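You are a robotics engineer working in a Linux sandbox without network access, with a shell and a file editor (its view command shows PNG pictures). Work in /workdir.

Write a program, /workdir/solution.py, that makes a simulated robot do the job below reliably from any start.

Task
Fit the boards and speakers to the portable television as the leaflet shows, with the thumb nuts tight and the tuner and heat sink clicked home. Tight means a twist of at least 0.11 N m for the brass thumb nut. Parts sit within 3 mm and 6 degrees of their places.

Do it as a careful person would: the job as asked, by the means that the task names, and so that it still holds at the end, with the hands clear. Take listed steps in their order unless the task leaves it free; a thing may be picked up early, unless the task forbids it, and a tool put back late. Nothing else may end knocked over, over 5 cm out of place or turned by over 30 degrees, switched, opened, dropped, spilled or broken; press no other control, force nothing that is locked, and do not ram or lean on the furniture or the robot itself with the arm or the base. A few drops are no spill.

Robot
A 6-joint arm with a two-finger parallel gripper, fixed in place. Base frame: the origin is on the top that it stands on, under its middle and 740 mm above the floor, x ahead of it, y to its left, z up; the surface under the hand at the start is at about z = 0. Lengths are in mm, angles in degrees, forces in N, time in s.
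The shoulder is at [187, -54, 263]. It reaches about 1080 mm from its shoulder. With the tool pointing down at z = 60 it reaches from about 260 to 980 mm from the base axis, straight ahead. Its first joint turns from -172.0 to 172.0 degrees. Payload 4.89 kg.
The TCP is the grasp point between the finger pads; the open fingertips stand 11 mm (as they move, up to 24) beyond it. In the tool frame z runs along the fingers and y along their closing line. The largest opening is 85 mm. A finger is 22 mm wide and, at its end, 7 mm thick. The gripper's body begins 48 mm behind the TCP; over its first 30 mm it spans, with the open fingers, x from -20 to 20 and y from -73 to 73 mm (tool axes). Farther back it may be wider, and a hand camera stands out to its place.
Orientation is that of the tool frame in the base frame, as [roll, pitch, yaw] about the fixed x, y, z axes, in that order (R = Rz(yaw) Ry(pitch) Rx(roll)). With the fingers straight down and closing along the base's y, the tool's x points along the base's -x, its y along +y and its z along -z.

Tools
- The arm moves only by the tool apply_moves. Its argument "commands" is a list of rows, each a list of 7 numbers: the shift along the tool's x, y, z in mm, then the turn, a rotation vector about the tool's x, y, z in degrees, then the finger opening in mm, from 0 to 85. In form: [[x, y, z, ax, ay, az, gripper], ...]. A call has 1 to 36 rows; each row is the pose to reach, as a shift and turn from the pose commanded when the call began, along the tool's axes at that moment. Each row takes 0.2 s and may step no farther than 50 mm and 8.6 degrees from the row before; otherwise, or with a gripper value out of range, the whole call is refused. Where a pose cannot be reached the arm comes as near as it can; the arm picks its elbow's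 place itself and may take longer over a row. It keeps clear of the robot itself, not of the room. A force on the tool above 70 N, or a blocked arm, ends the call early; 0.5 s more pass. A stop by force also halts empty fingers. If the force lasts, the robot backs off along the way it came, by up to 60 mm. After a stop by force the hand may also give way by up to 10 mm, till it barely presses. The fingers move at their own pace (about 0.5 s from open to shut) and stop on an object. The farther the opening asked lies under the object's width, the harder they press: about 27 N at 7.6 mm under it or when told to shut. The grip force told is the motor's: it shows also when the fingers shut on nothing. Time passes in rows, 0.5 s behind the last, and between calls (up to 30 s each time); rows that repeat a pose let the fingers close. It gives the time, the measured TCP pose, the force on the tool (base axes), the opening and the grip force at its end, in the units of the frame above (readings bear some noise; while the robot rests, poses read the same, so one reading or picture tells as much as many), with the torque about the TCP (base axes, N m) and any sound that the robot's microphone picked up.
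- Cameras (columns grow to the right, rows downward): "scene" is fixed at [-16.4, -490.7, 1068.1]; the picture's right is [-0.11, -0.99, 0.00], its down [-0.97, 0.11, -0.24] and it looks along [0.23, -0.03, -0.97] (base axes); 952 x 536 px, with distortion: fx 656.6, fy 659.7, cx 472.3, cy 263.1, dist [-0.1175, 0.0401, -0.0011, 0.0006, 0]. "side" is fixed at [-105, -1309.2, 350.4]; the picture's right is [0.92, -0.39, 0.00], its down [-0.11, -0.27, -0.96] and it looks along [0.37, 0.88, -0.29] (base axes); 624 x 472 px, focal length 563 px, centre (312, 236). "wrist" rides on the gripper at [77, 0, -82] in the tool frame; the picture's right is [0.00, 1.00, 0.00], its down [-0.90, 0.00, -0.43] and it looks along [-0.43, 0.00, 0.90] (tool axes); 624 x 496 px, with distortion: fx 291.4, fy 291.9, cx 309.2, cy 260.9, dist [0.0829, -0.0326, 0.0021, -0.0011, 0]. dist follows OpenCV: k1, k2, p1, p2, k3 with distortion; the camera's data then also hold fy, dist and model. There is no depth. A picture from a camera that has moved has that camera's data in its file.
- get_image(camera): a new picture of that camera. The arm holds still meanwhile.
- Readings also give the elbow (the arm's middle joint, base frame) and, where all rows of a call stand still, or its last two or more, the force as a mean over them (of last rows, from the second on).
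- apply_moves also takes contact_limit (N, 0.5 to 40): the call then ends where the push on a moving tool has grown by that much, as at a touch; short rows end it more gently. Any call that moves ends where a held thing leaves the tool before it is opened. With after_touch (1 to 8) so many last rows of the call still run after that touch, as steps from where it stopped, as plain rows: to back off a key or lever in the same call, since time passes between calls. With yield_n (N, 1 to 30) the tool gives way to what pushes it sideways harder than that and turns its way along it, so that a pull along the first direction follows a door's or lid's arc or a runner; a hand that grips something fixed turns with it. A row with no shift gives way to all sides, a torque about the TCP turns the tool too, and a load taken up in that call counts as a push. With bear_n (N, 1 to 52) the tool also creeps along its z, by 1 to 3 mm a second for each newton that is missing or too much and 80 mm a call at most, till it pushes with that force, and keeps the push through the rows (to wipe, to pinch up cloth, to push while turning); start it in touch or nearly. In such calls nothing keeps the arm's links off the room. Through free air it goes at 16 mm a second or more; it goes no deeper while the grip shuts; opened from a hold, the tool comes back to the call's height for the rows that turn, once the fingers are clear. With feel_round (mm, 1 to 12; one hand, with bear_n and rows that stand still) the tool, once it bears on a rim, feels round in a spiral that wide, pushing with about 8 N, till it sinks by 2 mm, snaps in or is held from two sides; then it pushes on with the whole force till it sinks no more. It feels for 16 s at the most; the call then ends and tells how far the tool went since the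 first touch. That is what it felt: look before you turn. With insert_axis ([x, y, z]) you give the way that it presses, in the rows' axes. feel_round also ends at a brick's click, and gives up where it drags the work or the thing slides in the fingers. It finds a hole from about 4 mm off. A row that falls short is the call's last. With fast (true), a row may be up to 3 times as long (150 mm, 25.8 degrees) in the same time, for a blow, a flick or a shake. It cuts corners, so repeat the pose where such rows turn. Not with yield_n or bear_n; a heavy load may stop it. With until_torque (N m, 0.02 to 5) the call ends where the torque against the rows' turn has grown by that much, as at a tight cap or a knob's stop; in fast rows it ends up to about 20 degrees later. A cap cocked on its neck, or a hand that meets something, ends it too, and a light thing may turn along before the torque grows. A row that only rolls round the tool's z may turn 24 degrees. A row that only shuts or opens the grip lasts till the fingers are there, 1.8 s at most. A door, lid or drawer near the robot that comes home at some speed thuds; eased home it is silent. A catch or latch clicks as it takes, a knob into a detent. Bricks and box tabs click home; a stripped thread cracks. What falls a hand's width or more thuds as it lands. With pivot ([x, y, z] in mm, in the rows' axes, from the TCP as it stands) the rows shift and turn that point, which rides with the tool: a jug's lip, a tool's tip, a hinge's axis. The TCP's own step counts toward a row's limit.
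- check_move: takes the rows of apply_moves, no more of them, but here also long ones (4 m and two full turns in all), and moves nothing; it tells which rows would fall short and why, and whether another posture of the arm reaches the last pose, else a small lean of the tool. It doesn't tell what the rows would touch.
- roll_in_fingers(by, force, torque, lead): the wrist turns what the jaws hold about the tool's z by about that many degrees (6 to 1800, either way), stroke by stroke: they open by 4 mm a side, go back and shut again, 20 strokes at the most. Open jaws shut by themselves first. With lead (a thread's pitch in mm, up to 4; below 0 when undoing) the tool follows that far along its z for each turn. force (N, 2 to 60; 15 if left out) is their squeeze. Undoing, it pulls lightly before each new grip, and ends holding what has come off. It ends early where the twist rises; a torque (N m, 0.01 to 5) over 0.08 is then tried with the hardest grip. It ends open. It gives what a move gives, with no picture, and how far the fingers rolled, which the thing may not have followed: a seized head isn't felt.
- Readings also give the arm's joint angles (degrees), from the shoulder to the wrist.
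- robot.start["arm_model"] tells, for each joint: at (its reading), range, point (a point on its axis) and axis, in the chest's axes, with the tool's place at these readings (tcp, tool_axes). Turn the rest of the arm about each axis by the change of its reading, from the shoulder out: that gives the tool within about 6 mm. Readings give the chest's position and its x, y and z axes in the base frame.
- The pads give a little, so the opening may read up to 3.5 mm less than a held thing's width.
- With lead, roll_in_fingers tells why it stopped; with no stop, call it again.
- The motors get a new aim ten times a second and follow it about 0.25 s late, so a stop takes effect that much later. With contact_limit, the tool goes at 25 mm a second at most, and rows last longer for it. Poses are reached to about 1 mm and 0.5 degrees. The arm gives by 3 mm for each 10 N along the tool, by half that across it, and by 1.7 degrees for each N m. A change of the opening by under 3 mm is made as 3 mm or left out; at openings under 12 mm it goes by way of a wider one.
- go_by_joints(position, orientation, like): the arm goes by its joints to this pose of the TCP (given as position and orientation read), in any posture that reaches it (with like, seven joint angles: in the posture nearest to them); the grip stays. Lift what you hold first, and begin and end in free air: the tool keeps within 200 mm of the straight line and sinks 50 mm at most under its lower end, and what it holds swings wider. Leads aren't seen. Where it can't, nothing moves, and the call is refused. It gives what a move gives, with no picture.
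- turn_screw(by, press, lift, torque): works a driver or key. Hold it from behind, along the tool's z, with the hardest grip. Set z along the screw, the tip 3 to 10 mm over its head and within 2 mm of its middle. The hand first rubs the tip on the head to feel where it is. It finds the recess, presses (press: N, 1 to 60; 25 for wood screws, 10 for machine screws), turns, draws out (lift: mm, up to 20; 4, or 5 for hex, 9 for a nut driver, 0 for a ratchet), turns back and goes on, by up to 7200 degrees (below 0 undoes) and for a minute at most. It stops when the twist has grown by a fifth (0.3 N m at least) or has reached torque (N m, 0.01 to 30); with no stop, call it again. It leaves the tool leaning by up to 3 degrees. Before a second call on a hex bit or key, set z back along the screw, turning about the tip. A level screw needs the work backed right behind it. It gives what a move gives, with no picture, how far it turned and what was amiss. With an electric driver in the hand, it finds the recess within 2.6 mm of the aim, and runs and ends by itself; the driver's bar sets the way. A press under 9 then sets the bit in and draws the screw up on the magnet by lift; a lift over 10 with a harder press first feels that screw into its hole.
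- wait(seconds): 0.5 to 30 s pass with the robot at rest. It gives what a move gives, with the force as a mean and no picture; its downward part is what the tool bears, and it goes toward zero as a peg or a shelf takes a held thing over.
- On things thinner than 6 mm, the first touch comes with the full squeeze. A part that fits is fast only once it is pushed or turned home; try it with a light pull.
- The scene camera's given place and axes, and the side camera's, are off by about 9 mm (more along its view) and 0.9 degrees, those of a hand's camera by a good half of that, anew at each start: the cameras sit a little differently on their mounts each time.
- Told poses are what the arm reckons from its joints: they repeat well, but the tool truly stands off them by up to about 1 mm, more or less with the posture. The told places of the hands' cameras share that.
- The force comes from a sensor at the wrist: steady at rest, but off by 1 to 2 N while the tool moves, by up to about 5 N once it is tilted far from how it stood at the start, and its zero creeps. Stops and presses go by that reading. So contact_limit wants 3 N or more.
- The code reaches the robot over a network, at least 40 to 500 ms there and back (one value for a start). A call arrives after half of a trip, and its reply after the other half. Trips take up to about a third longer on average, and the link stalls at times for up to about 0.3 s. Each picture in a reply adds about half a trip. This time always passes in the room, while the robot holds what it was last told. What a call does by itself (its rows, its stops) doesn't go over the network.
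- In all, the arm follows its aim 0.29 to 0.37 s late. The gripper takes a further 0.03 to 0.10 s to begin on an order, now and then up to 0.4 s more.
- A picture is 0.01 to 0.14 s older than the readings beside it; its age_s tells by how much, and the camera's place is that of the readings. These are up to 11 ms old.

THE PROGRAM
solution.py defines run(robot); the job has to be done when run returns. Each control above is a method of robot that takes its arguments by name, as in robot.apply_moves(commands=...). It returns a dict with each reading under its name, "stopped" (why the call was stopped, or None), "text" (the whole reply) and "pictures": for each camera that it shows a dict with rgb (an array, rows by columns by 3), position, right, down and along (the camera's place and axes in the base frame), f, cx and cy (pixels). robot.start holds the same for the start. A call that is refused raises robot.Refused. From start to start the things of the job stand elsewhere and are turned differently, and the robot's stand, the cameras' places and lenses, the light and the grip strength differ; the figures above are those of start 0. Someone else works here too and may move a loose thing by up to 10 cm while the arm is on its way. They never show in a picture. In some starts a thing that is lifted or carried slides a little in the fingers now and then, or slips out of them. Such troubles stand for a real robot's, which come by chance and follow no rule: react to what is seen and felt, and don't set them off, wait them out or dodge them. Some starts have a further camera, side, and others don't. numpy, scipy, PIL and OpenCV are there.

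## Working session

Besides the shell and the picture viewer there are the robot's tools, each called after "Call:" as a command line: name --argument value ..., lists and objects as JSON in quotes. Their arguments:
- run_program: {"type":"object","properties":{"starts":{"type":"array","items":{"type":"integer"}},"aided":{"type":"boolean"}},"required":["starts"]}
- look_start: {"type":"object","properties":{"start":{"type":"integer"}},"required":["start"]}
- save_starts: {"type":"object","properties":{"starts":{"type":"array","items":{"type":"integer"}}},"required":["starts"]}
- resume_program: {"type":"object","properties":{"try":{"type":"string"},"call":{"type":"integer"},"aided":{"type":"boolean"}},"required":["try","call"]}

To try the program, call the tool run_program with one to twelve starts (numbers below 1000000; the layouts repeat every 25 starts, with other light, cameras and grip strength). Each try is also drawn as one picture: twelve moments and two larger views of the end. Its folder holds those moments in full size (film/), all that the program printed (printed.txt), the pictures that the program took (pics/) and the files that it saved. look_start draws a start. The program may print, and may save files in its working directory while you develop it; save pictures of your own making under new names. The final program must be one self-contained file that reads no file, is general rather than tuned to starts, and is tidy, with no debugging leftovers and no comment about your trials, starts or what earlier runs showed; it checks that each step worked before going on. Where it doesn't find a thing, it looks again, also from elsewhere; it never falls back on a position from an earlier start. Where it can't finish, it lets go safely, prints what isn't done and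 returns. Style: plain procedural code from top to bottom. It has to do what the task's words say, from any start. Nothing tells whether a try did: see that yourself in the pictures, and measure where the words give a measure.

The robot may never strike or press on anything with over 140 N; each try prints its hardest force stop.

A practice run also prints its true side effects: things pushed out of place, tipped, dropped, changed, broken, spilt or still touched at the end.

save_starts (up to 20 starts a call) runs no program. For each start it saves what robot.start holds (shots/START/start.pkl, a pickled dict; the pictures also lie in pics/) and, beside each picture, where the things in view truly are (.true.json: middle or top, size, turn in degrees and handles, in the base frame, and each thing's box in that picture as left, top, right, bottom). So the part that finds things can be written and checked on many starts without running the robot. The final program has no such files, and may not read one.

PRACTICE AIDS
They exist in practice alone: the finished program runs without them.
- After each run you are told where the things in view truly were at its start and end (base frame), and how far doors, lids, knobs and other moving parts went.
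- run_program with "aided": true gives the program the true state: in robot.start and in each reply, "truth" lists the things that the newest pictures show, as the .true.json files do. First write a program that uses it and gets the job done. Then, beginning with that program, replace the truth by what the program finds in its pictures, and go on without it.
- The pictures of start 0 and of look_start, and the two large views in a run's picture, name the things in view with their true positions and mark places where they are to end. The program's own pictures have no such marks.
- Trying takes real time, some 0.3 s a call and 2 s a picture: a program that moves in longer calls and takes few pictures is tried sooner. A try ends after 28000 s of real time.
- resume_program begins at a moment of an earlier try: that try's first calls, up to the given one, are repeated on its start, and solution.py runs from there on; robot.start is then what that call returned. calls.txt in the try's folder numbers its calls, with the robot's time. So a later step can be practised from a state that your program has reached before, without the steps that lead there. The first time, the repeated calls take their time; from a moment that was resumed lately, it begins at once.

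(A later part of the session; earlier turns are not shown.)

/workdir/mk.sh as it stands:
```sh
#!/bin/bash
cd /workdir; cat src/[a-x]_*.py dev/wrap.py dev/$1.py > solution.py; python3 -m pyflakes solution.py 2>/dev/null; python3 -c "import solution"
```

```bash
cd /workdir && cat src/f_find.py src/g_handle.py dev/wrap.py dev/m4.py dev/dv.py
```

```text
# ---------------------------------------------------------------- the television and the hand camera's mount

TV_LOOK = make_look([oblong(340, 224)], PLATE, 5, range(0, 180, 2), [(0.35, 1.4), (-1.2, 0.1), (-2, 2)],
                    [oblong(6, 50, x) for x in (-178, 178)])


def find_tv():
    """Look round from high up till a picture shows the television. Returns that view, or None."""
    first = np.degrees(np.arctan2(*(state.tool[:2, 3] - SHOULDER[:2])[::-1]))
    if not go_straight(shift(0, 0, max(430 - state.tool[2, 3], 0)) @ state.aim):
        return None
    for lean, pan in product((10, 30), sorted(range(-80, 101, 30), key=lambda pan: abs(pan - 0.6 * first))):
        tool = shift(*SHOULDER[:2]) @ turn(z=pan) @ shift(380, 0, 440) @ turn(y=-lean) @ DOWN
        if not travel(tool, 1, 85):
            continue
        view = snap()
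        guesses = [shift(*found.point[:2]) @ turn(z=found.yaw + flip)
                   for found in spot(TV_LOOK, make_map(view, PLATE, 600, 2.5, state.fixtures), 2) for flip in (0, 180)]
        fits = [fit(TV, guess, [view], [5, 5, 8, 0.5, 0.5, 2], (6, 4, 3, 2, 1.5), state.fixtures) for guess in guesses]
        pose, support = max(fits, key=lambda result: result[1], default=(None, 0))
        log("tv", pan, [(rp(p), round(s, 2)) for p, s in fits])
        if support > 0.62:
            state.tv = shift(*pose[:2, 3]) @ turn(z=heading(pose))
            return view
    return None


def set_up_room(view):
    """Put the bench's fixtures round the television and measure where the leaflet stands."""
    lean = turn(x=61)
    state.fixtures = state.fixtures[:2] + [(TV, state.tv), (BENCH, state.tv), (CARD, state.tv @ shift(575, 170, 59) @ lean)]
    guesses = [state.tv @ shift(x, 165) @ lean for x in range(-200, 201, 80)]
    leaflet, support = fit(CARD, scan(CARD, guesses, view, 40, 4)[0][1], [view], [5, 3, 3, 1, 0.3, 0.3], (6, 4, 3, 2))
    log("leaflet", to_row(inv(state.tv) @ leaflet), support)
    state.fixtures += [(CARD, leaflet), (CARD_FOOT, leaflet @ inv(lean))]


def calibrate():
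    """Spin the camera over the television to find the television's pose and the camera's mount."""
    views, found = [], []
    over = shift(*state.tv[:2, 3], 175) @ DOWN
    over = over @ turn(z=-joints_for(over @ turn(z=1), 1)[5])
    for roll in np.array([135, 45, -45, -135]) * (1 if state.joints[5] > 0 else -1):
        if travel(over @ turn(z=roll), 1, 85):
            view = snap()
            guesses = [shift(0, 0, z) @ state.tv @ turn(z=a) for z in (-7, 0, 7) for a in (-2, 0, 2)]
            pose, support = fit(TV, scan(TV, guesses, view, 27, 3)[0][1], [view], [3, 3, 5, 0.4, 0.4, 1], (6, 4, 3, 2, 1.5))
            log("cal", rp(pose), support)
            if support > 0.4:
                views.append(view)
                found.append(pose)
    if len(views) < 3:
        return False
    rows = np.concatenate([np.c_[np.eye(3)[:, :2], -view.told[:3, :3]] for view in views])
    x, y, *offset = np.linalg.lstsq(rows, np.concatenate([pose[:3, 3] for pose in found]), rcond=None)[0]
    tv = shift(x, y) @ turn(z=heading(found[0]))

    def arrange(n):
        return tv @ shift(*n[:2]) @ turn(z=n[2]), [view.told @ shift(*offset) @ to_pose(n[3:]) for view in views]

    numbers, support = adjust(TV, views, arrange, [3, 3, 1, 4, 4, 4, 1, 1, 1], (5, 4, 3, 2, 1.5, 1.5))
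    state.tv, state.mount = arrange(numbers)[0], shift(*offset) @ to_pose(numbers[3:])
    plate = carry(state.tv, [(x, y, PLATE) for x in range(-90, 70, 10) for y in range(-90, 91, 10)])
    colours = np.concatenate([sample(view.log, project(view, plate[shown(view, plate)])[None])[0] for view in views])
    state.white = np.median(colours[:, [0, 2]] - colours[:, [1]], axis=0)
    log("calibrated", rp(state.tv), to_row(state.mount), support, state.white)
    return support > 0.5


def begin(robot):
    note(robot.start)
    state.robot, state.aim, state.grip, state.held = robot, state.tool, robot.start["opening"], None
    state.parts, state.mount, state.white = [], np.eye(4), np.zeros(2)
    state.fixtures = [(TABLE, np.eye(4)), (STAND, np.eye(4))]
    state.lens_place = carry(inv(state.tool), robot.start["pictures"]["wrist"]["position"])


# ---------------------------------------------------------------- grips

def pinches(width, floor, leans, x=0.0, yaws=(0,), cost=0.0):
    """Grips from above across a thing's y (turned by yaw), with the fingertips' lowest corner at the floor."""
    grips = []
    for yaw, lean, (play, tight) in product(yaws, leans, ((14, 0), (7, 6))):
        corner = np.sign(lean)
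        tips = shift(x, 0, floor + 5 * abs(np.sin(np.radians(lean)))) @ turn(z=yaw) @ turn(y=-lean) @ DOWN
        grips.append(Bag(pose=tips @ shift(6 * corner, 0, -finger_length(width)), width=width, opening=width + play,
                         cost=cost + tight + 0.5 * abs(lean) + 4 * abs(corner)))
    return grips


def make_kind(name, model, grips, turns, entry):
    return Bag(name=name, model=model, grips=sorted(grips, key=lambda grip: grip.cost), entry=entry,
               spins=[turn(z=angle) for angle in np.arange(turns) * 360 / turns])


LEANS = (0, 12, -12, 24, -24, 36, -36)
BOTH = (0, 180)
KINDS = Bag(
    spacer=make_kind("white spacer", SPACER, pinches(13, 2, LEANS), 24, STUD_TOP - PLATE),
    bush=make_kind("blue bush", BUSH, pinches(15, 2, LEANS), 24, PEG_TOP - PLATE),
    nut=make_kind("brass thumb nut", NUT, pinches(20, 6, LEANS), 24, STUD_TOP - PLATE - 12 - THICK),
    brown=make_kind("brown supply board", BROWN, [g for x in (0, 25, -25, 50, -50) for g in pinches(56, -4, LEANS, x, BOTH, abs(x) / 5)], 1, 12),
    green=make_kind("green signal board", GREEN, [g for x in (23, -23, 50, -50) for g in pinches(56, -4, LEANS, x, BOTH, abs(x) / 5)], 1, 12),
    tuner=make_kind("tuner", TUNER, pinches(36, 7, LEANS, 0, (90, 270)), 1, 5),
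    sink=make_kind("heat sink", SINK, pinches(30, 8, LEANS, 0, (90,)) + pinches(30, 8, LEANS, 0, (0,), 5), 2, 5),
    speaker=make_kind("slim speaker", SPEAKER, pinches(34, 8, LEANS), 2, PEG_TOP - PLATE - 10))

APPROACH, HOVER = 55.0, 14.0


def stances(poses, away, hand, boxes):
    """The ways to stand at one of the poses and at its stand-off, each with a cost for tight room."""
    found = []
    for pose, side in product(poses, (1, -1)):
        joints = joints_for(pose, side)
        gap = -1 if joints is None else path_gap(line(away(pose), pose, 20)[::-1] + [away(pose)], side, hand, boxes)
        if gap > 0.8:
            found.append(Bag(pose=pose, side=side, joints=joints, cost=40 * np.exp(-gap / 2.5)))
    return found


def place_stances(part, grip, goal, boxes):
    lift = shift(0, 0, part.kind.entry + HOVER)
    return stances([goal @ spin @ grip.pose for spin in part.kind.spins], lambda pose: lift @ pose, hand_shape(grip.width + 5), boxes)


def choose_grip(part, goal):
    """The cheapest grip that takes the part from where it lies and lets it be set at the goal, or None."""
    boxes, best = obstacles(part), None
    for grip in part.kind.grips:
        if best and grip.cost + 8 > best.cost:
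            break
        picks = stances([part.pose @ spin @ grip.pose for spin in part.kind.spins], lambda pose: pose @ shift(0, 0, -APPROACH),
                        np.r_[hand_shape(grip.opening), hand_shape(grip.width + 2)], boxes)
        for pick, place in product(picks, place_stances(part, grip, goal, boxes) if picks else []):
            cost = grip.cost + pick.cost + place.cost + effort(pick.joints, state.joints) + 2 * effort(place.joints, pick.joints)
            if not best or cost < best.cost:
                best = Bag(cost=cost, grip=grip, pick=pick, place=place)
    return best


# ---------------------------------------------------------------- handling

def pick_up(part, goal):
    """Look at the part, grip it and return the plan, or None where that did not work."""
    kind = part.kind
    plan = choose_grip(part, goal)
    views = [look_at(part.pose[:3, 3], 200 + kind.model.boxes[0, 3] * 0.6, plan.pick.joints)]
    pose = scan(kind.model, [part.pose @ turn(z=a) for a in (-3, 0, 3)], views[0], 8, 1)[0][1]
    part.pose, support = fit(kind.model, pose, views, [2, 2, 0.3, 0, 0, 2 * (len(kind.spins) < 3)])
    log("look", kind.name, rp(part.pose), support)
    plan = choose_grip(part, goal)
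    grip = inv(part.pose) @ plan.pick.pose
    if not travel(plan.pick.pose @ shift(0, 0, -APPROACH), plan.pick.side, plan.grip.opening):
        return None
    views.append(snap())
    flat = kind.model.boxes[0, 5] < 1
    part.pose, support = fit(kind.model, part.pose, views, [2, 2, 1.5, 2 * flat, flat, 2 * (len(kind.spins) < 3)])
    log("hover", rp(part.pose), support, "cost", plan.cost, plan.grip.cost, plan.pick.side, plan.place.side)
    if not go_straight(part.pose @ grip, 20):
        return None
    part.grip = inv(part.pose) @ state.tool
    width = set_fingers(max(plan.grip.width - 9, 0))
    log("grip", width, state.reply["finger_force"], state.reply["contact_force"], to_row(inv(grip) @ part.grip))
    state.held = part
    return plan


def lower(goal, limit, step=2.0):
    """Go down to a tool pose till the push reaches the limit. Returns how far above it the tool stopped."""
    if not follow(line(state.aim, goal, step) + [goal], contact_limit=limit):
        state.aim = shift(0, 0, state.tool[2, 3] - goal[2, 3]) @ goal
    log("lower", state.tool[:3, 3] - goal[:3, 3], state.reply["contact_force"], state.reply["stopped"], sounds())
    return state.tool[2, 3] - goal[2, 3]


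def sounds():
    return [line for line in state.reply["text"].splitlines() if "sound" in line or "click" in line]


def set_on(part, place, plan):
    """Carry the held part over its place, measure both and lower it."""
    kind = part.kind
    spin = inv(state.tv @ place) @ plan.place.pose @ inv(part.grip)
    spin = min(kind.spins, key=lambda s: norm(s[:3, :3] - spin[:3, :3]))
    if not travel(shift(0, 0, kind.entry + HOVER) @ state.tv @ place @ spin @ part.grip, plan.place.side):
        log("no way", state.reply["text"])
        return False
    view = snap()
    held = state.tool @ inv(part.grip)
    frame = state.tool @ shift(0, 0, 18)
    pose, support = fit(kind.model, held, [view], [0.5, 0.4, 0.5, 0.5, 1, 0.5 * (len(kind.spins) < 3)], frame=frame)
    others = [(p.kind.model, pose if p is part else p.pose) for p in state.parts if p is part or p.fitted]
    tv, tv_support = fit(TV, state.tv, [view], [1, 1, 1, 0.1, 0.1, 0.15], (3, 2, 1.5), others, state.tv @ place)
    log("hand", to_row(inv(frame) @ pose @ inv(held) @ frame), support, "tv", to_row(inv(state.tv @ place) @ tv @ place), tv_support, state.reply["opening"])
    part.grip = inv(pose) @ state.tool
    goal = tv @ place @ spin @ part.grip
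    go_straight(shift(0, 0, kind.entry + 3) @ goal, 6)
    log("above", to_row(inv(goal) @ state.tool), state.reply["contact_force"])
    part.pose = tv @ place @ spin
    return goal


def let_go(part, width):
    set_fingers(width + 6)
    state.held = None
    go_straight(shift(0, 0, 45) @ state.aim, 20)


import pickle, time, os
np.set_printoptions(suppress=True, linewidth=220, precision=2)
def rp(p): return np.r_[p[:3,3],heading(p),tilt(p)]
def log(*a): print(f"[{CALLS[0]} {state.reply['t']:.0f}]",*[round(float(x),2) if isinstance(x,(float,np.floating)) else x for x in a])
CALLS=[0]
class Counted:
    def __init__(s,r): s.r=r;s.start=r.start;s.Refused=r.Refused
    def __getattr__(s,n):
        def f(**k):
            CALLS[0]+=1
            return getattr(s.r,n)(**k)
        return f
def keep(tag):
    d={k:v for k,v in vars(state).items() if k not in('robot','reply')}
    pickle.dump((d,CALLS[0]),open(f'state_{tag}.pkl','wb'));log('KEPT',tag)
def restore(robot,path):
    d,CALLS[0]=pickle.load(open(path,'rb'));vars(state).update(d);state.robot=robot;note(robot.start)
    for p in state.parts: p.kind=[k for k in vars(KINDS).values() if k.name==p.kind.name][0]

_snap=snap;VIEWS=[]
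def snap():
    v=_snap();v.call=CALLS[0];VIEWS.append(dict(call=CALLS[0],told=v.told,tool=state.tool,opening=state.reply['opening'],mount=state.mount));return v
def dump():
    pickle.dump((VIEWS,{k:v for k,v in vars(state).items() if k in('tv','mount','white','fixtures')}),open('views.pkl','wb'))
def log(*a):
    if a[0]!='cal': print(f"[{CALLS[0]} {state.reply['t']:.0f}]",*[round(float(x),2) if isinstance(x,(float,np.floating)) else x for x in a],file=open('log.txt','a'))
def run(robot):
    robot=Counted(robot);begin(robot)
    v=find_tv()
    if v is None: print('NO TV');dump();return
    set_up_room(v);ok=calibrate();v.eye=v.told@state.mount;set_up_room(v)
    spots=[carry(state.tv,[x,y,0]) for x,y in ((-370,150),(-370,-80),(0,-240),(330,-200),(330,130))]
    while spots:
        spots.sort(key=lambda p:norm(p[:2]-state.tool[:2,3]));p=spots.pop(0);r=look_at(p,380);log('survey',carry(inv(state.tv),p),r is not None,state.side,tilt(state.tool@DOWN))
    dump()
import sys,glob,json,pickle,os
sys.path.insert(0,'/workdir/dev')
exec(''.join(open(f).read() for f in sorted(glob.glob('/workdir/src/[a-x]_*.py'))))
np.set_printoptions(suppress=True,linewidth=200,precision=2)
def told(c):
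    T=np.eye(4);T[:3,:3]=Rotation.from_matrix(np.array([c['right'],c['down'],c['along']]).T).as_matrix();T[:3,3]=c['position'];return T
def oldviews(run):
    X,_=pickle.load(open('/workdir/dev/cal0.pkl','rb'));vs=[]
    for o in pickle.load(open(f'/workdir/runs/{run}/out.pkl','rb')):
        v=make_view(o['c'],told(o['c'])@to_pose(X));v.raw=told(o['c']);v.r=o['r']
        T=np.eye(4);T[:3,:3]=Rotation.from_euler('xyz',o['r']['orientation'],degrees=True).as_matrix();T[:3,3]=o['r']['position'];v.screens=[(hand_model(o['r']['opening']),T)];vs.append(v)
    return vs
def show(view,items,zoom=3,pad=12,size=None,gain=1):
    pts=[edges_seen(m,p,view) for m,p in items];allp=np.concatenate([p[1] for p in pts])
    if not len(allp): return np.zeros((size or 50,size or 50,3),np.uint8)
    lo=allp.min(0)-pad;hi=allp.max(0)+pad
    if size: zoom=size/max(hi-lo);mid=(lo+hi)/2;lo=mid-size/zoom/2;dim=(size,size)
    else: dim=tuple(((hi-lo)*zoom).astype(int))
    M=np.array([[zoom,0,-lo[0]*zoom],[0,zoom,-lo[1]*zoom]])
    im=cv2.warpAffine(np.clip(255*(view.rgb[:,:,::-1]/255)**(1/gain),0,255).astype(np.uint8),M,dim,flags=cv2.INTER_CUBIC)
    for q in allp: cv2.circle(im,tuple(np.round((q-lo)*zoom*16).astype(int)),16,(255,0,255),-1,cv2.LINE_AA,4)
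    return im
def sheet(ims,cols,name='a'):
    h=max(i.shape[0] for i in ims);w=max(i.shape[1] for i in ims)
    out=np.zeros((h*((len(ims)+cols-1)//cols),w*cols,3),np.uint8)
    for k,i in enumerate(ims): out[k//cols*h:k//cols*h+i.shape[0],k%cols*w:k%cols*w+i.shape[1]]=i
    cv2.imwrite(f'/workdir/pics/{name}.png',out)
def rp(p): return np.r_[p[:3,3],heading(p),tilt(p)]
def measure_rect(views,pose,L,Wd,x,y,z,sign,kind=None,zs=0.01):
    kind=kind or oblong;v=np.array([L,Wd,x,y,z],float)
    for reach in (4,3,2,1.5,1.5):
        m=make_model([mark(kind(*v[:4]),v[4],sign)],1.5);A=[];b=[]
        for view in views:
            s,px,n=edges_seen(m,pose,view)
            if not len(s): continue
            o,c=find_edges(view,px,n,m.sign[s],reach);P=m.points[s];J=[]
            for d in (np.c_[(P[:,0]-v[2])/v[0],0*P[:,:2]],np.c_[0*P[:,0],(P[:,1]-v[3])/v[1],0*P[:,0]],[1,0,0],[0,1,0],[0,0,1]):
                J.append(((project(view,carry(pose,P+.01*np.array(d)))-px)*n).sum(1)/.01)
            w=np.sqrt(c/(1+(o/reach*2)**2)**2);A.append(np.transpose(J)*w[:,None]);b.append(o*w)
        if not A: return None
        A=np.concatenate(A);b=np.concatenate(b);v+=np.linalg.solve(A.T@A+np.diag([.01,.01,.01,.01,1/zs**2]),A.T@b)
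    return v
log=print
```

View /workdir/start0/pics/000_scene.png

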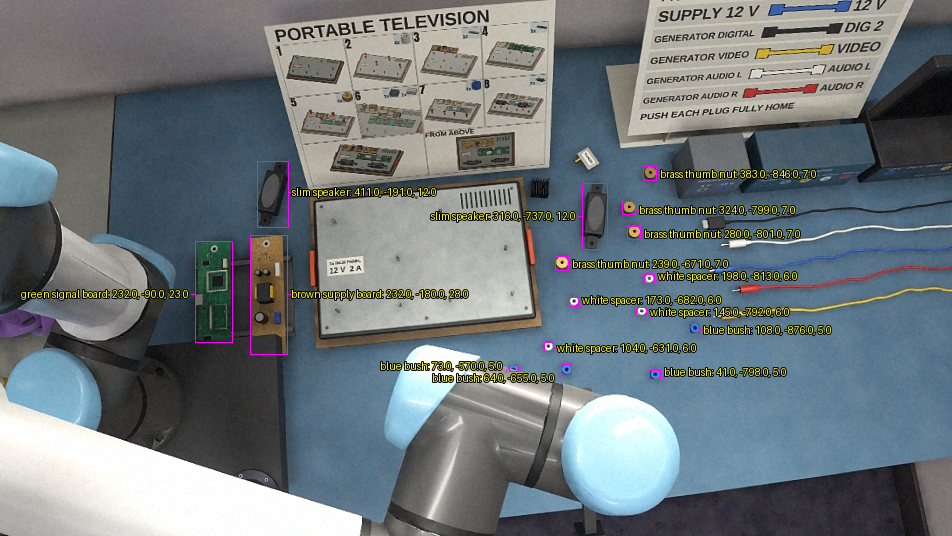

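```bash
cd /workdir && sed -i 's/state.robot, state.aim, state.grip, state.held = robot, state.tool, robot.start\["opening"\], None/state.robot, state.aim, state.grip, state.held = robot, state.tool, 85, None/' src/f_find.py && ./mk.sh m4 && cat dev/fake.py dev/t7.py dev/m2.py dev/m3.py && ls pics shots/0 shots/0/pics && python3 -c "
import json;d=json.load(open('shots/4/pics/000_scene.true.json'));print(json.dumps(d)[:3500])"
```

```text
# kinematic stand-in for offline checks of the planner
class Fake:
    class Refused(Exception): pass
    def __init__(s,start):
        s.start=start;s.T=shift(*start['position']);s.T[:3,:3]=Rotation.from_euler('xyz',start['orientation'],degrees=True).as_matrix();s.T0=s.T.copy();s.side=1;s.t=0;s.g=85;s.flips=0
    def reply(s):
        q=joints_for(s.T,s.side);assert q is not None,'unreachable'
        return dict(position=list(s.T[:3,3]),orientation=list(Rotation.from_matrix(s.T[:3,:3]).as_euler('xyz',degrees=True)),t=s.t,stopped=None,text='',contact_force=[0,0,0],ft_torque=[0,0,0],opening=s.g,finger_force=0,**{'joint angles':list(np.insert(q,2,0))})
    def apply_moves(s,commands,**k):
        assert len(commands)<=36;last=np.eye(4)
        for r in commands:
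            p=to_pose(r);d=to_row(inv(last)@p);assert norm(d[:3])<=50 and (norm(d[3:])<=8.6 or norm(d[:5])<.01 and abs(d[5])<24.01),d;last=p
        s.T=s.T@last;s.t+=.2*len(commands)+.7;s.g=commands[-1][6];return s.reply()
    def check_move(s,commands): return {'would fall short':[],'text':''}
    def go_by_joints(s,position,orientation,like):
        s.T=shift(*position);s.T[:3,:3]=Rotation.from_euler('xyz',orientation,degrees=True).as_matrix();s.side=int(np.sign(like[5]));s.t+=10;s.flips+=1;return s.reply()
    def get_image(s,camera):
        c=dict(s.start['pictures']['wrist']);E=s.T@inv(s.T0)@camera_pose(c);c['right'],c['down'],c['along'],c['position']=E[:3].T;return {'pictures':{'wrist':c}}
import pickle,time
exec(open('/workdir/solution.py').read());exec(open('/workdir/dev/fake.py').read())
def fit(m,p,*a,**k): return p,1
def scan(m,ps,*a): return [(1,ps[len(ps)//2])]
def adjust(m,v,a,s,r): return np.zeros(len(s)),1
def keep(t): log('keep',t,time.time()-t0)
t0=time.time();run(Fake(pickle.load(open('/workdir/shots/0/start.pkl','rb'))))
def run(robot):
    robot=Counted(robot);restore(robot,'/workdir/runs/010_start0/state_1.pkl');CALLS[0]=50;state.aim=state.tool;K=KINDS
    set_fingers(27);go_straight(shift(0,0,60)@state.aim)
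    state.parts[2].pose=shift(119,-653)
    jobs=[(K.spacer,shift(*at,PLATE)) for at in STUDS[2:]]+[(K.brown,shift(-50,70,46)),(K.green,shift(50,-2,46)),(K.nut,shift(*STUDS[3],47.6))]
    for n,(k,place) in enumerate(jobs):
        part=[p for p in state.parts if p.kind is k and not p.fitted][0]
        plan=pick_up(part,state.tv@place)
        if plan is None or state.reply['opening']<plan.grip.width-4: log('no pick');return
        goal=set_on(part,place,plan)
        if goal is False: return
        left=lower(shift(0,0,-.5)@goal,6)
        if k is K.nut: break
        if left>3: keep('stuck');return
        let_go(part,plan.grip.width);part.fitted=True;keep(n)
    state.goal=goal;keep('nut')
    note(robot.roll_in_fingers(by=360,force=15,torque=0.15,lead=0.8));print(state.reply['text']);state.aim=state.tool;snap();keep('nut2')
def run(robot):
    robot=Counted(robot);restore(robot,'/workdir/runs/011_start0/state_nut2.pkl');K=KINDS
    part=state.held;state.grip=29
    def nutz():
        v=snap();best=max((fit(NUT,shift(0,0,z)@part.pose,[v],[.1,.1,2,0,0,0]) for z in (0,2,4)),key=lambda a:a[1]);log('nut z',best[0][2,3],best[1])
    nutz()
    for k in range(6):
        note(robot.roll_in_fingers(by=360,force=15,torque=0.15,lead=0.8));state.aim=state.tool
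        log(state.tool[:3,3],state.reply['stopped'],state.reply['text'].split('1.0]]')[-1].replace('\n','|'),state.reply['ft_torque']);nutz()
        if state.reply['stopped']: break
    state.held=None;part.fitted=True;go_straight(shift(0,0,45)@state.aim);keep('nut')
    G=shift(50,-2,46)
    jobs=[(K.tuner,G@shift(-30,-8,THICK)),(K.sink,G@shift(31,-6,THICK)),(K.bush,shift(*PEGS[2],PLATE)),(K.bush,shift(*PEGS[3],PLATE)),(K.speaker,shift(90,-78,PLATE))]
    for n,(k,place) in enumerate(jobs):
        part=[p for p in state.parts if p.kind is k and not p.fitted][-1]
        plan=pick_up(part,state.tv@place)
        if plan is None or state.reply['opening']<plan.grip.width-4: log('no pick');return
        goal=set_on(part,place,plan)
        if goal is False: return
        left=lower(shift(0,0,-.5)@goal,6)
        if n<2:
            for j in range(8):
                follow([shift(0,0,-1.2)@state.aim]*2);log('push',state.tool[:3,3]-goal[:3,3],state.reply['contact_force'],state.reply['text'].split('1.0]]')[-1].replace('\n','|'))
                if state.reply['contact_force'][2]>26: break
            go_straight(shift(0,0,state.reply['contact_force'][2]*.3)@state.aim)
        elif left>3: keep('stuck');return
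        let_go(part,plan.grip.width);part.fitted=True
        v=snap();p,s=fit(k.model,part.pose,[v],[.2,.2,2,1,1,1]);log('seat',to_row(inv(part.pose)@p),s);keep(n)
pics:
a.png
b.png
c.png
m0.png
m1.png
m2.png
m3.png

shots/0:
pics
start.pkl

shots/0/pics:
000_scene.json
000_scene.png
000_scene.true.json
000_side.json
000_side.png
000_side.true.json
000_wrist.json
000_wrist.png
000_wrist.true.json
{"time_s": 0.0, "things": [{"name": "white spacer", "centre": [91.0, -418.0, 6.0], "size": [13.0, 13.0, 12.0], "yaw": -118.0, "tilt": 0, "foot_top_z": [0.0, 12.0], "box": [421, 366, 432, 378]}, {"name": "blue bush", "centre": [71.0, -454.0, 5.0], "size": [15.0, 15.0, 10.0], "yaw": -103.0, "tilt": 0, "foot_top_z": [0.0, 10.0], "box": [421, 382, 433, 395]}, {"name": "white spacer", "centre": [28.0, -401.0, 6.0], "size": [13.0, 13.0, 12.0], "yaw": -133.0, "tilt": 0, "foot_top_z": [0.0, 12.0], "box": [373, 373, 384, 386]}, {"name": "blue bush", "centre": [181.0, -530.0, 5.0], "size": [15.0, 15.0, 10.0], "yaw": 159.0, "tilt": 0, "foot_top_z": [0.0, 10.0], "box": [525, 383, 536, 395]}, {"name": "white spacer", "centre": [56.0, -540.0, 6.0], "size": [13.0, 13.0, 12.0], "yaw": -57.0, "tilt": 0, "foot_top_z": [0.0, 12.0], "box": [447, 416, 458, 430]}, {"name": "blue bush", "centre": [154.0, -653.0, 5.0], "size": [15.0, 15.0, 10.0], "yaw": -10.0, "tilt": 0, "foot_top_z": [0.0, 10.0], "box": [573, 435, 588, 451]}, {"name": "white spacer", "centre": [71.0, -635.0, 6.0], "size": [13.0, 13.0, 12.0], "yaw": 166.0, "tilt": 0, "foot_top_z": [0.0, 12.0], "box": [506, 452, 519, 468]}, {"name": "blue bush", "centre": [12.0, -490.0, 5.0], "size": [15.0, 15.0, 10.0], "yaw": 19.0, "tilt": 0, "foot_top_z": [0.0, 10.0], "box": [393, 408, 406, 421]}, {"name": "slim speaker", "centre": [390.0, 122.0, 12.0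], "size": [118.0, 34.0, 24.0], "yaw": 14.0, "tilt": 0, "foot_top_z": [0.0, 24.0], "box": [398, 223, 441, 243]}, {"name": "slim speaker", "centre": [408.0, -572.0, 12.0], "size": [118.0, 34.0, 24.0], "yaw": -47.0, "tilt": 0, "foot_top_z": [0.0, 24.0], "box": [631, 335, 715, 365]}, {"name": "brown supply board", "centre": [232.0, -30.0, 28.0], "size": [200.0, 56.0, 25.0], "yaw": 0.0, "tilt": 0, "foot_top_z": [16.0, 41.0], "box": [385, 249, 440, 268]}, {"name": "green signal board", "centre": [238.0, 144.0, 16.0], "size": [200.0, 56.0, 15.0], "yaw": -120.0, "tilt": 7, "foot_top_z": [0.0, 32.0], "box": [354, 231, 370, 240]}, {"name": "brass thumb nut", "centre": [246.0, -689.0, 7.0], "size": [20.0, 20.0, 14.0], "yaw": -34.0, "tilt": 0, "foot_top_z": [0.0, 14.0], "box": [651, 419, 671, 437]}, {"name": "brass thumb nut", "centre": [411.0, -357.0, 7.0], "size": [20.0, 20.0, 14.0], "yaw": -76.0, "tilt": 0, "foot_top_z": [0.0, 14.0], "box": [568, 298, 579, 303]}, {"name": "brass thumb nut", "centre": [312.0, -594.0, 7.0], "size": [20.0, 20.0, 14.0], "yaw": -4.0, "tilt": 0, "foot_top_z": [0.0, 14.0], "box": [630, 371, 647, 386]}, {"name": "brass thumb nut", "centre": [364.0, -663.0, 7.0], "size": [20.0, 20.0, 14.0], "yaw": -122.0, "tilt": 0, "foot_top_z": [0.0, 14.0], "box": [697, 380, 714, 396]}]}
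```

Call:
run_program --starts '[104]'

```text
start 104: the program ran to its end; ended at 46 s after 31 calls; force stops 0; side effects: none; picture: runs/014_start104/film.png
truly, at the start (base frame, mm): white spacer middle [91.0, -418.0, 6.0], turned -118.0 degrees; blue bush middle [71.0, -454.0, 5.0], turned -103.0 degrees; white spacer middle [28.0, -401.0, 6.0], turned -133.0 degrees; blue bush middle [181.0, -530.0, 5.0], turned 159.0 degrees; white spacer middle [56.0, -540.0, 6.0], turned -57.0 degrees; blue bush middle [154.0, -653.0, 5.0], turned -10.0 degrees; white spacer middle [71.0, -635.0, 6.0], turned 166.0 degrees; blue bush middle [12.0, -490.0, 5.0], turned 19.0 degrees; slim speaker middle [390.0, 122.0, 12.0], turned 14.0 degrees; slim speaker middle [408.0, -572.0, 12.0], turned -47.0 degrees; brown supply board middle [232.0, -30.0, 28.0], turned 0.0 degrees; green signal board middle [238.0, 144.0, 16.0], turned -120.0 degrees; brass thumb nut middle [246.0, -689.0, 7.0], turned -34.0 degrees; brass thumb nut middle [411.0, -357.0, 7.0], turned -76.0 degrees; brass thumb nut middle [312.0, -594.0, 7.0], turned -4.0 degrees; brass thumb nut middle [364.0, -663.0, 7.0], turned -122.0 degrees
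truly, at the end (base frame, mm): white spacer middle [91.0, -418.0, 6.0], turned -118.0 degrees; blue bush middle [71.0, -454.0, 5.0], turned -103.0 degrees; white spacer middle [28.0, -401.0, 6.0], turned -133.0 degrees; blue bush middle [181.0, -530.0, 5.0], turned 159.0 degrees; white spacer middle [56.0, -540.0, 6.0], turned -57.0 degrees; blue bush middle [154.0, -653.0, 5.0], turned -10.0 degrees; white spacer middle [71.0, -635.0, 6.0], turned 166.0 degrees; blue bush middle [12.0, -490.0, 5.0], turned 19.0 degrees; slim speaker middle [390.0, 122.0, 12.0], turned 14.0 degrees; slim speaker middle [408.0, -572.0, 12.0], turned -47.0 degrees; brown supply board middle [232.0, -30.0, 28.0], turned 0.0 degrees; green signal board middle [238.0, 144.0, 16.0], turned -120.0 degrees; brass thumb nut middle [246.0, -689.0, 7.0], turned -34.0 degrees; brass thumb nut middle [411.0, -357.0, 7.0], turned -76.0 degrees; brass thumb nut middle [312.0, -594.0, 7.0], turned -4.0 degrees; brass thumb nut middle [364.0, -663.0, 7.0], turned -122.0 degrees
```

```bash
cd /workdir && cat runs/014_start104/log.txt && ls runs/014_start104/pics
```

```text
[4 4] tv -20 [(array([ 265.95, -290.68,   -7.72,   89.96,    0.31]), np.float64(0.44)), (array([ 266.67, -292.92,   -9.98,  -90.02,    0.08]), np.float64(0.92))]
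[4 4] leaflet [ -0.2  172.42  -6.85  60.13  -0.18   0.08] 0.97
[16 23] calibrated [ 267.03 -290.05    0.    -90.04    0.  ] [ 1.    2.91 -9.63 -0.28  0.17  0.11] 0.79 [-0.04  0.05]
[16 23] leaflet [ -0.26 172.55   2.73  60.47  -0.13   0.03] 0.98
[19 28] survey [   0. -240.    0.] True 1 14.9
[22 32] survey [-370.  -80.    0.] True 1 14.7
[25 35] survey [-370.  150.    0.] True 1 0.1
[28 42] survey [330. 130.   0.] True 1 0.3
[31 45] survey [ 330. -200.    0.] True 1 0.2
000_scene.json
000_scene.png
000_side.json
000_side.png
000_wrist.json
000_wrist.png
004_wrist.json
004_wrist.png
008_wrist.json
008_wrist.png
012_wrist.json
012_wrist.png
015_wrist.json
015_wrist.png
019_wrist.json
019_wrist.png
023_wrist.json
023_wrist.png
026_wrist.json
026_wrist.png
030_wrist.json
030_wrist.png
034_wrist.json
034_wrist.png
037_wrist.json
037_wrist.png
```

Call:
run_program --starts '[111,112,114,119,121,110]'

```text
start 111: the program ran to its end; ended at 46 s after 29 calls; force stops 0; side effects: none; picture: runs/015_start111/film.png
truly, at the start (base frame, mm): white spacer middle [505.0, -156.0, 6.0], turned -113.0 degrees; blue bush middle [493.0, -110.0, 5.0], turned 20.0 degrees; blue bush middle [372.0, -213.0, 5.0], turned -104.0 degrees; white spacer middle [418.0, -44.0, 6.0], turned -120.0 degrees; blue bush middle [292.0, -212.0, 5.0], turned 173.0 degrees; blue bush middle [376.0, -247.0, 5.0], turned -178.0 degrees; slim speaker middle [1013.0, -428.0, 12.0], turned 25.0 degrees; slim speaker middle [286.0, -464.0, 12.0], turned 87.0 degrees; brown supply board middle [870.0, -282.0, 28.0], turned -90.0 degrees; green signal board middle [1020.0, -281.0, 11.0], turned 178.0 degrees; brass thumb nut middle [395.0, -348.0, 7.0], turned 64.0 degrees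; brass thumb nut middle [343.0, -498.0, 7.0], turned 43.0 degrees; brass thumb nut middle [201.0, -301.0, 7.0], turned 175.0 degrees; brass thumb nut middle [304.0, -559.0, 7.0], turned 98.0 degrees; silver tuner middle [380.0, -422.0, 8.0], turned 86.0 degrees; black heat sink middle [222.0, -375.0, 10.0], turned -165.0 degrees
truly, at the end (base frame, mm): white spacer middle [505.0, -156.0, 6.0], turned -113.0 degrees; blue bush middle [493.0, -110.0, 5.0], turned 20.0 degrees; white spacer middle [227.0, -41.0, 6.0], turned -33.0 degrees; blue bush middle [372.0, -213.0, 5.0], turned -104.0 degrees; white spacer middle [418.0, -44.0, 6.0], turned -120.0 degrees; blue bush middle [292.0, -212.0, 5.0], turned 173.0 degrees; white spacer middle [318.0, -118.0, 6.0], turned 146.0 degrees; blue bush middle [376.0, -247.0, 5.0], turned -178.0 degrees; slim speaker middle [1013.0, -428.0, 12.0], turned 25.0 degrees; slim speaker middle [286.0, -464.0, 12.0], turned 87.0 degrees; brown supply board middle [870.0, -282.0, 28.0], turned -90.0 degrees; green signal board middle [1020.0, -281.0, 11.0], turned 178.0 degrees; brass thumb nut middle [395.0, -348.0, 7.0], turned 64.0 degrees; brass thumb nut middle [343.0, -498.0, 7.0], turned 43.0 degrees; brass thumb nut middle [201.0, -301.0, 7.0], turned 175.0 degrees; brass thumb nut middle [304.0, -559.0, 7.0], turned 98.0 degrees
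NO TV

start 112: the program ran to its end; ended at 42 s after 31 calls; force stops 0; side effects: none; picture: runs/015_start112/film.png
truly, at the start (base frame, mm): white spacer middle [516.0, -119.0, 6.0], turned 106.0 degrees; blue bush middle [300.0, -264.0, 5.0], turned 167.0 degrees; white spacer middle [441.0, -75.0, 6.0], turned 141.0 degrees; blue bush middle [608.0, -65.0, 5.0], turned 162.0 degrees; white spacer middle [604.0, -139.0, 6.0], turned 79.0 degrees; blue bush middle [529.0, -78.0, 5.0], turned 72.0 degrees; white spacer middle [483.0, -248.0, 6.0], turned 26.0 degrees; blue bush middle [469.0, -141.0, 5.0], turned -161.0 degrees; slim speaker middle [993.0, -448.0, 12.0], turned -144.0 degrees; slim speaker middle [405.0, -432.0, 12.0], turned 176.0 degrees; brown supply board middle [970.0, -282.0, 28.0], turned -90.0 degrees; green signal board middle [1060.0, -282.0, 23.0], turned -90.0 degrees; brass thumb nut middle [330.0, -326.0, 7.0], turned 118.0 degrees; brass thumb nut middle [438.0, -498.0, 7.0], turned -15.0 degrees; brass thumb nut middle [314.0, -371.0, 7.0], turned 128.0 degrees; brass thumb nut middle [376.0, -365.0, 7.0], turned -115.0 degrees
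truly, at the end (base frame, mm): white spacer middle [516.0, -119.0, 6.0], turned 106.0 degrees; blue bush middle [300.0, -264.0, 5.0], turned 167.0 degrees; white spacer middle [441.0, -75.0, 6.0], turned 141.0 degrees; blue bush middle [608.0, -65.0, 5.0], turned 162.0 degrees; white spacer middle [604.0, -139.0, 6.0], turned 79.0 degrees; blue bush middle [529.0, -78.0, 5.0], turned 72.0 degrees; white spacer middle [483.0, -248.0, 6.0], turned 26.0 degrees; blue bush middle [469.0, -141.0, 5.0], turned -161.0 degrees; slim speaker middle [993.0, -448.0, 12.0], turned -144.0 degrees; slim speaker middle [405.0, -432.0, 12.0], turned 176.0 degrees; brown supply board middle [970.0, -282.0, 28.0], turned -90.0 degrees; green signal board middle [1060.0, -282.0, 23.0], turned -90.0 degrees; brass thumb nut middle [330.0, -326.0, 7.0], turned 118.0 degrees; brass thumb nut middle [438.0, -498.0, 7.0], turned -15.0 degrees; brass thumb nut middle [314.0, -371.0, 7.0], turned 128.0 degrees; brass thumb nut middle [376.0, -365.0, 7.0], turned -115.0 degrees

start 114: the program ran to its end; ended at 39 s after 31 calls; force stops 0; side effects: none; picture: runs/015_start114/film.png
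truly, at the start (base frame, mm): white spacer middle [464.0, -110.0, 6.0], turned 3.0 degrees; blue bush middle [316.0, -234.0, 5.0], turned 24.0 degrees; white spacer middle [471.0, -204.0, 6.0], turned -118.0 degrees; blue bush middle [546.0, -288.0, 5.0], turned 63.0 degrees; white spacer middle [351.0, -274.0, 6.0], turned -60.0 degrees; blue bush middle [439.0, -163.0, 5.0], turned 69.0 degrees; white spacer middle [410.0, -270.0, 6.0], turned 49.0 degrees; blue bush middle [431.0, -306.0, 5.0], turned -68.0 degrees; slim speaker middle [309.0, 510.0, 12.0], turned 77.0 degrees; slim speaker middle [683.0, -131.0, 12.0], turned 72.0 degrees; brown supply board middle [150.0, 249.0, 28.0], turned 45.0 degrees; green signal board middle [53.0, 376.0, 10.0], turned -60.0 degrees; brass thumb nut middle [565.0, -153.0, 7.0], turned 138.0 degrees; brass thumb nut middle [746.0, 35.0, 7.0], turned 161.0 degrees; brass thumb nut middle [724.0, 90.0, 7.0], turned 110.0 degrees; brass thumb nut middle [651.0, -52.0, 7.0], turned -174.0 degrees
truly, at the end (base frame, mm): white spacer middle [464.0, -110.0, 6.0], turned 3.0 degrees; blue bush middle [316.0, -234.0, 5.0], turned 24.0 degrees; white spacer middle [471.0, -204.0, 6.0], turned -118.0 degrees; blue bush middle [546.0, -288.0, 5.0], turned 63.0 degrees; white spacer middle [351.0, -274.0, 6.0], turned -60.0 degrees; blue bush middle [439.0, -163.0, 5.0], turned 69.0 degrees; white spacer middle [410.0, -270.0, 6.0], turned 49.0 degrees; blue bush middle [431.0, -306.0, 5.0], turned -68.0 degrees; slim speaker middle [309.0, 510.0, 12.0], turned 77.0 degrees; slim speaker middle [683.0, -131.0, 12.0], turned 72.0 degrees; brown supply board middle [150.0, 249.0, 28.0], turned 45.0 degrees; green signal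 board middle [53.0, 376.0, 10.0], turned -60.0 degrees; brass thumb nut middle [565.0, -153.0, 7.0], turned 138.0 degrees; brass thumb nut middle [746.0, 35.0, 7.0], turned 161.0 degrees; brass thumb nut middle [724.0, 90.0, 7.0], turned 110.0 degrees; brass thumb nut middle [651.0, -52.0, 7.0], turned -174.0 degrees

start 119: the program ran to its end; ended at 42 s after 31 calls; force stops 0; side effects: none; picture: runs/015_start119/film.png
truly, at the start (base frame, mm): white spacer middle [565.0, -388.0, 6.0], turned 155.0 degrees; blue bush middle [387.0, -488.0, 5.0], turned 19.0 degrees; white spacer middle [532.0, -443.0, 6.0], turned 147.0 degrees; blue bush middle [603.0, -449.0, 5.0], turned 105.0 degrees; white spacer middle [401.0, -549.0, 6.0], turned -109.0 degrees; blue bush middle [418.0, -332.0, 5.0], turned -122.0 degrees; white spacer middle [682.0, -560.0, 6.0], turned 53.0 degrees; blue bush middle [609.0, -648.0, 5.0], turned -18.0 degrees; slim speaker middle [356.0, 299.0, 12.0], turned 61.0 degrees; slim speaker middle [762.0, -292.0, 12.0], turned -49.0 degrees; brown supply board middle [256.0, 1.0, 28.0], turned 45.0 degrees; green signal board middle [164.0, 158.0, 18.0], turned -35.0 degrees; brass thumb nut middle [635.0, -297.0, 7.0], turned -29.0 degrees; brass thumb nut middle [709.0, -224.0, 7.0], turned -135.0 degrees; brass thumb nut middle [720.0, -426.0, 7.0], turned 49.0 degrees; brass thumb nut middle [695.0, -297.0, 7.0], turned -52.0 degrees
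truly, at the end (base frame, mm): white spacer middle [565.0, -388.0, 6.0], turned 155.0 degrees; blue bush middle [387.0, -488.0, 5.0], turned 19.0 degrees; white spacer middle [532.0, -443.0, 6.0], turned 147.0 degrees; blue bush middle [603.0, -449.0, 5.0], turned 105.0 degrees; white spacer middle [401.0, -549.0, 6.0], turned -109.0 degrees; blue bush middle [418.0, -332.0, 5.0], turned -122.0 degrees; white spacer middle [682.0, -560.0, 6.0], turned 53.0 degrees; blue bush middle [609.0, -648.0, 5.0], turned -18.0 degrees; slim speaker middle [356.0, 299.0, 12.0], turned 61.0 degrees; slim speaker middle [762.0, -292.0, 12.0], turned -49.0 degrees; brown supply board middle [256.0, 1.0, 28.0], turned 45.0 degrees; green signal board middle [164.0, 158.0, 18.0], turned -35.0 degrees; brass thumb nut middle [635.0, -297.0, 7.0], turned -29.0 degrees; brass thumb nut middle [709.0, -224.0, 7.0], turned -135.0 degrees; brass thumb nut middle [720.0, -426.0, 7.0], turned 49.0 degrees; brass thumb nut middle [695.0, -297.0, 7.0], turned -52.0 degrees

start 121: the program ran to its end; ended at 1 s after 1 calls; force stops 0; side effects: none; picture: runs/015_start121/film.png
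truly, at the start (base frame, mm): white spacer middle [241.0, -735.0, 6.0], turned -43.0 degrees; blue bush middle [94.0, -692.0, 5.0], turned 171.0 degrees; white spacer middle [99.0, -545.0, 6.0], turned -160.0 degrees; blue bush middle [111.0, -510.0, 5.0], turned 21.0 degrees; white spacer middle [185.0, -692.0, 6.0], turned 105.0 degrees; blue bush middle [193.0, -657.0, 5.0], turned -106.0 degrees; white spacer middle [227.0, -842.0, 6.0], turned -147.0 degrees; blue bush middle [260.0, -633.0, 5.0], turned -180.0 degrees; slim speaker middle [515.0, -100.0, 12.0], turned -155.0 degrees; slim speaker middle [591.0, -690.0, 12.0], turned 28.0 degrees; brown supply board middle [118.0, -364.0, 12.0], turned 69.0 degrees; green signal board middle [317.0, 25.0, 16.0], turned -180.0 degrees; brass thumb nut middle [291.0, -832.0, 7.0], turned -13.0 degrees; brass thumb nut middle [413.0, -641.0, 7.0], turned -79.0 degrees; brass thumb nut middle [366.0, -598.0, 7.0], turned 55.0 degrees; brass thumb nut middle [437.0, -801.0, 7.0], turned 120.0 degrees
truly, at the end (base frame, mm): white spacer middle [241.0, -735.0, 6.0], turned -43.0 degrees; blue bush middle [94.0, -692.0, 5.0], turned 171.0 degrees; white spacer middle [99.0, -545.0, 6.0], turned -160.0 degrees; blue bush middle [111.0, -510.0, 5.0], turned 21.0 degrees; white spacer middle [185.0, -692.0, 6.0], turned 105.0 degrees; blue bush middle [193.0, -657.0, 5.0], turned -106.0 degrees; white spacer middle [227.0, -842.0, 6.0], turned -147.0 degrees; blue bush middle [260.0, -633.0, 5.0], turned -180.0 degrees; slim speaker middle [515.0, -100.0, 12.0], turned -155.0 degrees; slim speaker middle [591.0, -690.0, 12.0], turned 28.0 degrees; brown supply board middle [118.0, -364.0, 12.0], turned 69.0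 degrees; green signal board middle [317.0, 25.0, 16.0], turned -180.0 degrees; brass thumb nut middle [291.0, -832.0, 7.0], turned -13.0 degrees; brass thumb nut middle [413.0, -641.0, 7.0], turned -79.0 degrees; brass thumb nut middle [366.0, -598.0, 7.0], turned 55.0 degrees; brass thumb nut middle [437.0, -801.0, 7.0], turned 120.0 degrees
NO TV

start 110: the program ran to its end; ended at 47 s after 31 calls; force stops 0; side effects: none; picture: runs/015_start110/film.png
truly, at the start (base frame, mm): white spacer middle [241.0, -815.0, 6.0], turned 139.0 degrees; blue bush middle [237.0, -746.0, 5.0], turned 82.0 degrees; white spacer middle [79.0, -616.0, 6.0], turned 138.0 degrees; blue bush middle [256.0, -689.0, 5.0], turned -180.0 degrees; white spacer middle [146.0, -840.0, 6.0], turned -138.0 degrees; blue bush middle [170.0, -745.0, 5.0], turned 167.0 degrees; white spacer middle [171.0, -664.0, 6.0], turned -71.0 degrees; blue bush middle [145.0, -565.0, 5.0], turned -52.0 degrees; slim speaker middle [465.0, -114.0, 12.0], turned -62.0 degrees; slim speaker middle [491.0, -719.0, 12.0], turned 144.0 degrees; brown supply board middle [282.0, -180.0, 28.0], turned 0.0 degrees; green signal board middle [307.0, 5.0, 10.0], turned -112.0 degrees; brass thumb nut middle [461.0, -532.0, 7.0], turned -176.0 degrees; brass thumb nut middle [304.0, -716.0, 7.0], turned 144.0 degrees; brass thumb nut middle [308.0, -868.0, 7.0], turned -48.0 degrees; brass thumb nut middle [360.0, -825.0, 7.0], turned 147.0 degrees
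truly, at the end (base frame, mm): white spacer middle [241.0, -815.0, 6.0], turned 139.0 degrees; blue bush middle [237.0, -746.0, 5.0], turned 82.0 degrees; white spacer middle [79.0, -616.0, 6.0], turned 138.0 degrees; blue bush middle [256.0, -689.0, 5.0], turned -180.0 degrees; white spacer middle [146.0, -840.0, 6.0], turned -138.0 degrees; blue bush middle [170.0, -745.0, 5.0], turned 167.0 degrees; white spacer middle [171.0, -664.0, 6.0], turned -71.0 degrees; blue bush middle [145.0, -565.0, 5.0], turned -52.0 degrees; slim speaker middle [465.0, -114.0, 12.0], turned -62.0 degrees; slim speaker middle [491.0, -719.0, 12.0], turned 144.0 degrees; brown supply board middle [282.0, -180.0, 28.0], turned 0.0 degrees; green signal board middle [307.0, 5.0, 10.0], turned -112.0 degrees; brass thumb nut middle [461.0, -532.0, 7.0], turned -176.0 degrees; brass thumb nut middle [304.0, -716.0, 7.0], turned 144.0 degrees; brass thumb nut middle [308.0, -868.0, 7.0], turned -48.0 degrees; brass thumb nut middle [360.0, -825.0, 7.0], turned 147.0 degrees
```

```bash
cd /workdir && for d in runs/015*; do echo $d; cut -c1-200 $d/log.txt; done
```

```text
runs/015_start110
[4 5] tv -50 [(array([ 310.5 , -439.43,   -8.01,   90.26,    0.4 ]), np.float64(0.5)), (array([ 310.62, -439.29,   -6.92,  -89.72,    0.38]), np.float64(0.89)), (array([296.31, -84.2 ,   7.  ,  93.48,
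[4 5] leaflet [ -0.67 172.94  -5.56  60.45  -0.09  -0.04] 0.94
[16 26] calibrated [ 316.84 -439.67    0.    -89.78    0.  ] [ 0.76  5.39 -3.22 -0.16  0.4   0.29] 0.78 [-0.05  0.04]
[16 26] leaflet [ -1.27 173.34   1.49  60.77  -0.06  -0.11] 0.95
[19 30] survey [   0. -240.    0.] True 1 0.14
[22 34] survey [ 330. -200.    0.] True 1 0.36
[25 38] survey [330. 130.   0.] True 1 0.2
[28 43] survey [-370.  150.    0.] True 1 0.2
[31 47] survey [-370.  -80.    0.] True 1 0.1
runs/015_start111
[4 4] tv 10 [(array([ 603.29, -308.15,    3.4 ,    0.15,    0.54]), np.float64(0.26)), (array([ 606.54, -313.71,   -1.13,  179.05,    0.22]), np.float64(0.39))]
[7 9] tv -20 [(array([ 608.29, -320.11,   -8.6 ,    0.77,    0.61]), np.float64(0.52)), (array([ 599.07, -315.55,   -0.76, -179.95,    0.08]), np.float64(0.52))]
[10 14] tv 40 []
[13 20] tv -50 [(array([ 589.44, -310.46,    2.06,    0.71,    0.15]), np.float64(0.31)), (array([ 597.02, -314.94,   -5.78, -179.45,    0.82]), np.float64(0.55)), (array([ 940.97, -346.55,    2.85,  
[17 25] tv 10 [(array([ 606.28, -305.73,    2.28,    0.53,    0.3 ]), np.float64(0.36)), (array([ 605.23, -306.52,    2.77, -179.84,    0.61]), np.float64(0.31))]
[20 30] tv -20 [(array([ 594.69, -310.58,    6.11,    0.38,    0.92]), np.float64(0.3)), (array([ 600.9 , -317.99,   -2.31,  179.66,    0.11]), np.float64(0.51))]
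[23 35] tv 40 []
[26 40] tv -50 [(array([ 588.14, -312.07,    2.19,    0.53,    0.1 ]), np.float64(0.32)), (array([ 594.15, -314.79,   -1.62,  179.63,    0.36]), np.float64(0.5)), (array([ 243.48, -349.61,    5.45,   
[29 46] tv -80 []
runs/015_start112
[4 4] tv 10 [(array([ 704.31, -319.74,    9.81,  179.51,    0.24]), np.float64(0.84)), (array([ 705.05, -320.15,    8.97,   -0.42,    0.26]), np.float64(0.45))]
[4 4] leaflet [  2.7  158.01  -0.37  60.94  -0.02  -0.02] 0.13
[16 23] calibrated [ 709.85 -317.21    0.    179.63    0.  ] [ 1.22 -1.01 11.69  0.4  -0.08 -0.12] 0.79 [-0.07  0.02]
[16 23] leaflet [ -5.29 142.82  -1.87  61.01  -0.     0.07] 0.12
[19 27] survey [   0. -240.    0.] True 1 0.14
[22 30] survey [ 330. -200.    0.] True 1 0.22
[25 34] survey [330. 130.   0.] True 1 0.32
[28 39] survey [-370.  150.    0.] True 1 30.0
[31 42] survey [-370.  -80.    0.] True 1 30.0
runs/015_start114
[4 4] tv -20 [(array([351.15,  93.07,   2.72, 135.45,   0.06]), np.float64(0.54)), (array([351.2 ,  92.74,   3.61, -44.58,   0.03]), np.float64(0.93))]
[4 4] leaflet [  1.75 178.32  -0.38  60.54  -0.13   0.14] 0.99
[16 22] calibrated [358.3   89.82   0.   -44.44   0.  ] [-0.46  4.73  8.5   0.29 -0.09 -0.22] 0.78 [-0.02 -0.03]
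[16 22] leaflet [ -0.27 171.42   0.74  60.54  -0.13   0.06] 0.99
[19 26] survey [   0. -240.    0.] True 1 15.0
[22 29] survey [ 330. -200.    0.] True 1 0.2
[25 31] survey [330. 130.   0.] True 1 0.22
[28 36] survey [-370.  150.    0.] True 1 0.41
[31 39] survey [-370.  -80.    0.] True 1 14.8
runs/015_start119
[4 3] tv 10 [(array([ 458.62, -164.48,    1.32,  134.34,    0.17]), np.float64(0.5)), (array([ 458.65, -164.26,    2.23,  -45.67,    0.34]), np.float64(0.9))]
[4 3] leaflet [ -5.29 167.31   7.23  60.98  -0.58  -0.57] 0.9
[16 22] calibrated [ 464.8  -157.89    0.    -45.76    0.  ] [2.4  4.39 5.33 0.23 0.28 0.24] 0.76 [ 0.02 -0.08]
[16 22] leaflet [ -7.05 165.23   4.12  61.12  -0.32  -0.75] 0.96
[19 25] survey [   0. -240.    0.] True 1 0.1
[22 29] survey [ 330. -200.    0.] True 1 0.1
[25 32] survey [330. 130.   0.] True 1 0.36
[28 37] survey [-370.  150.    0.] True 1 0.22
[31 42] survey [-370.  -80.    0.] True 1 30.2
runs/015_start121cut: runs/015_start121/log.txt: No such file or directory
```

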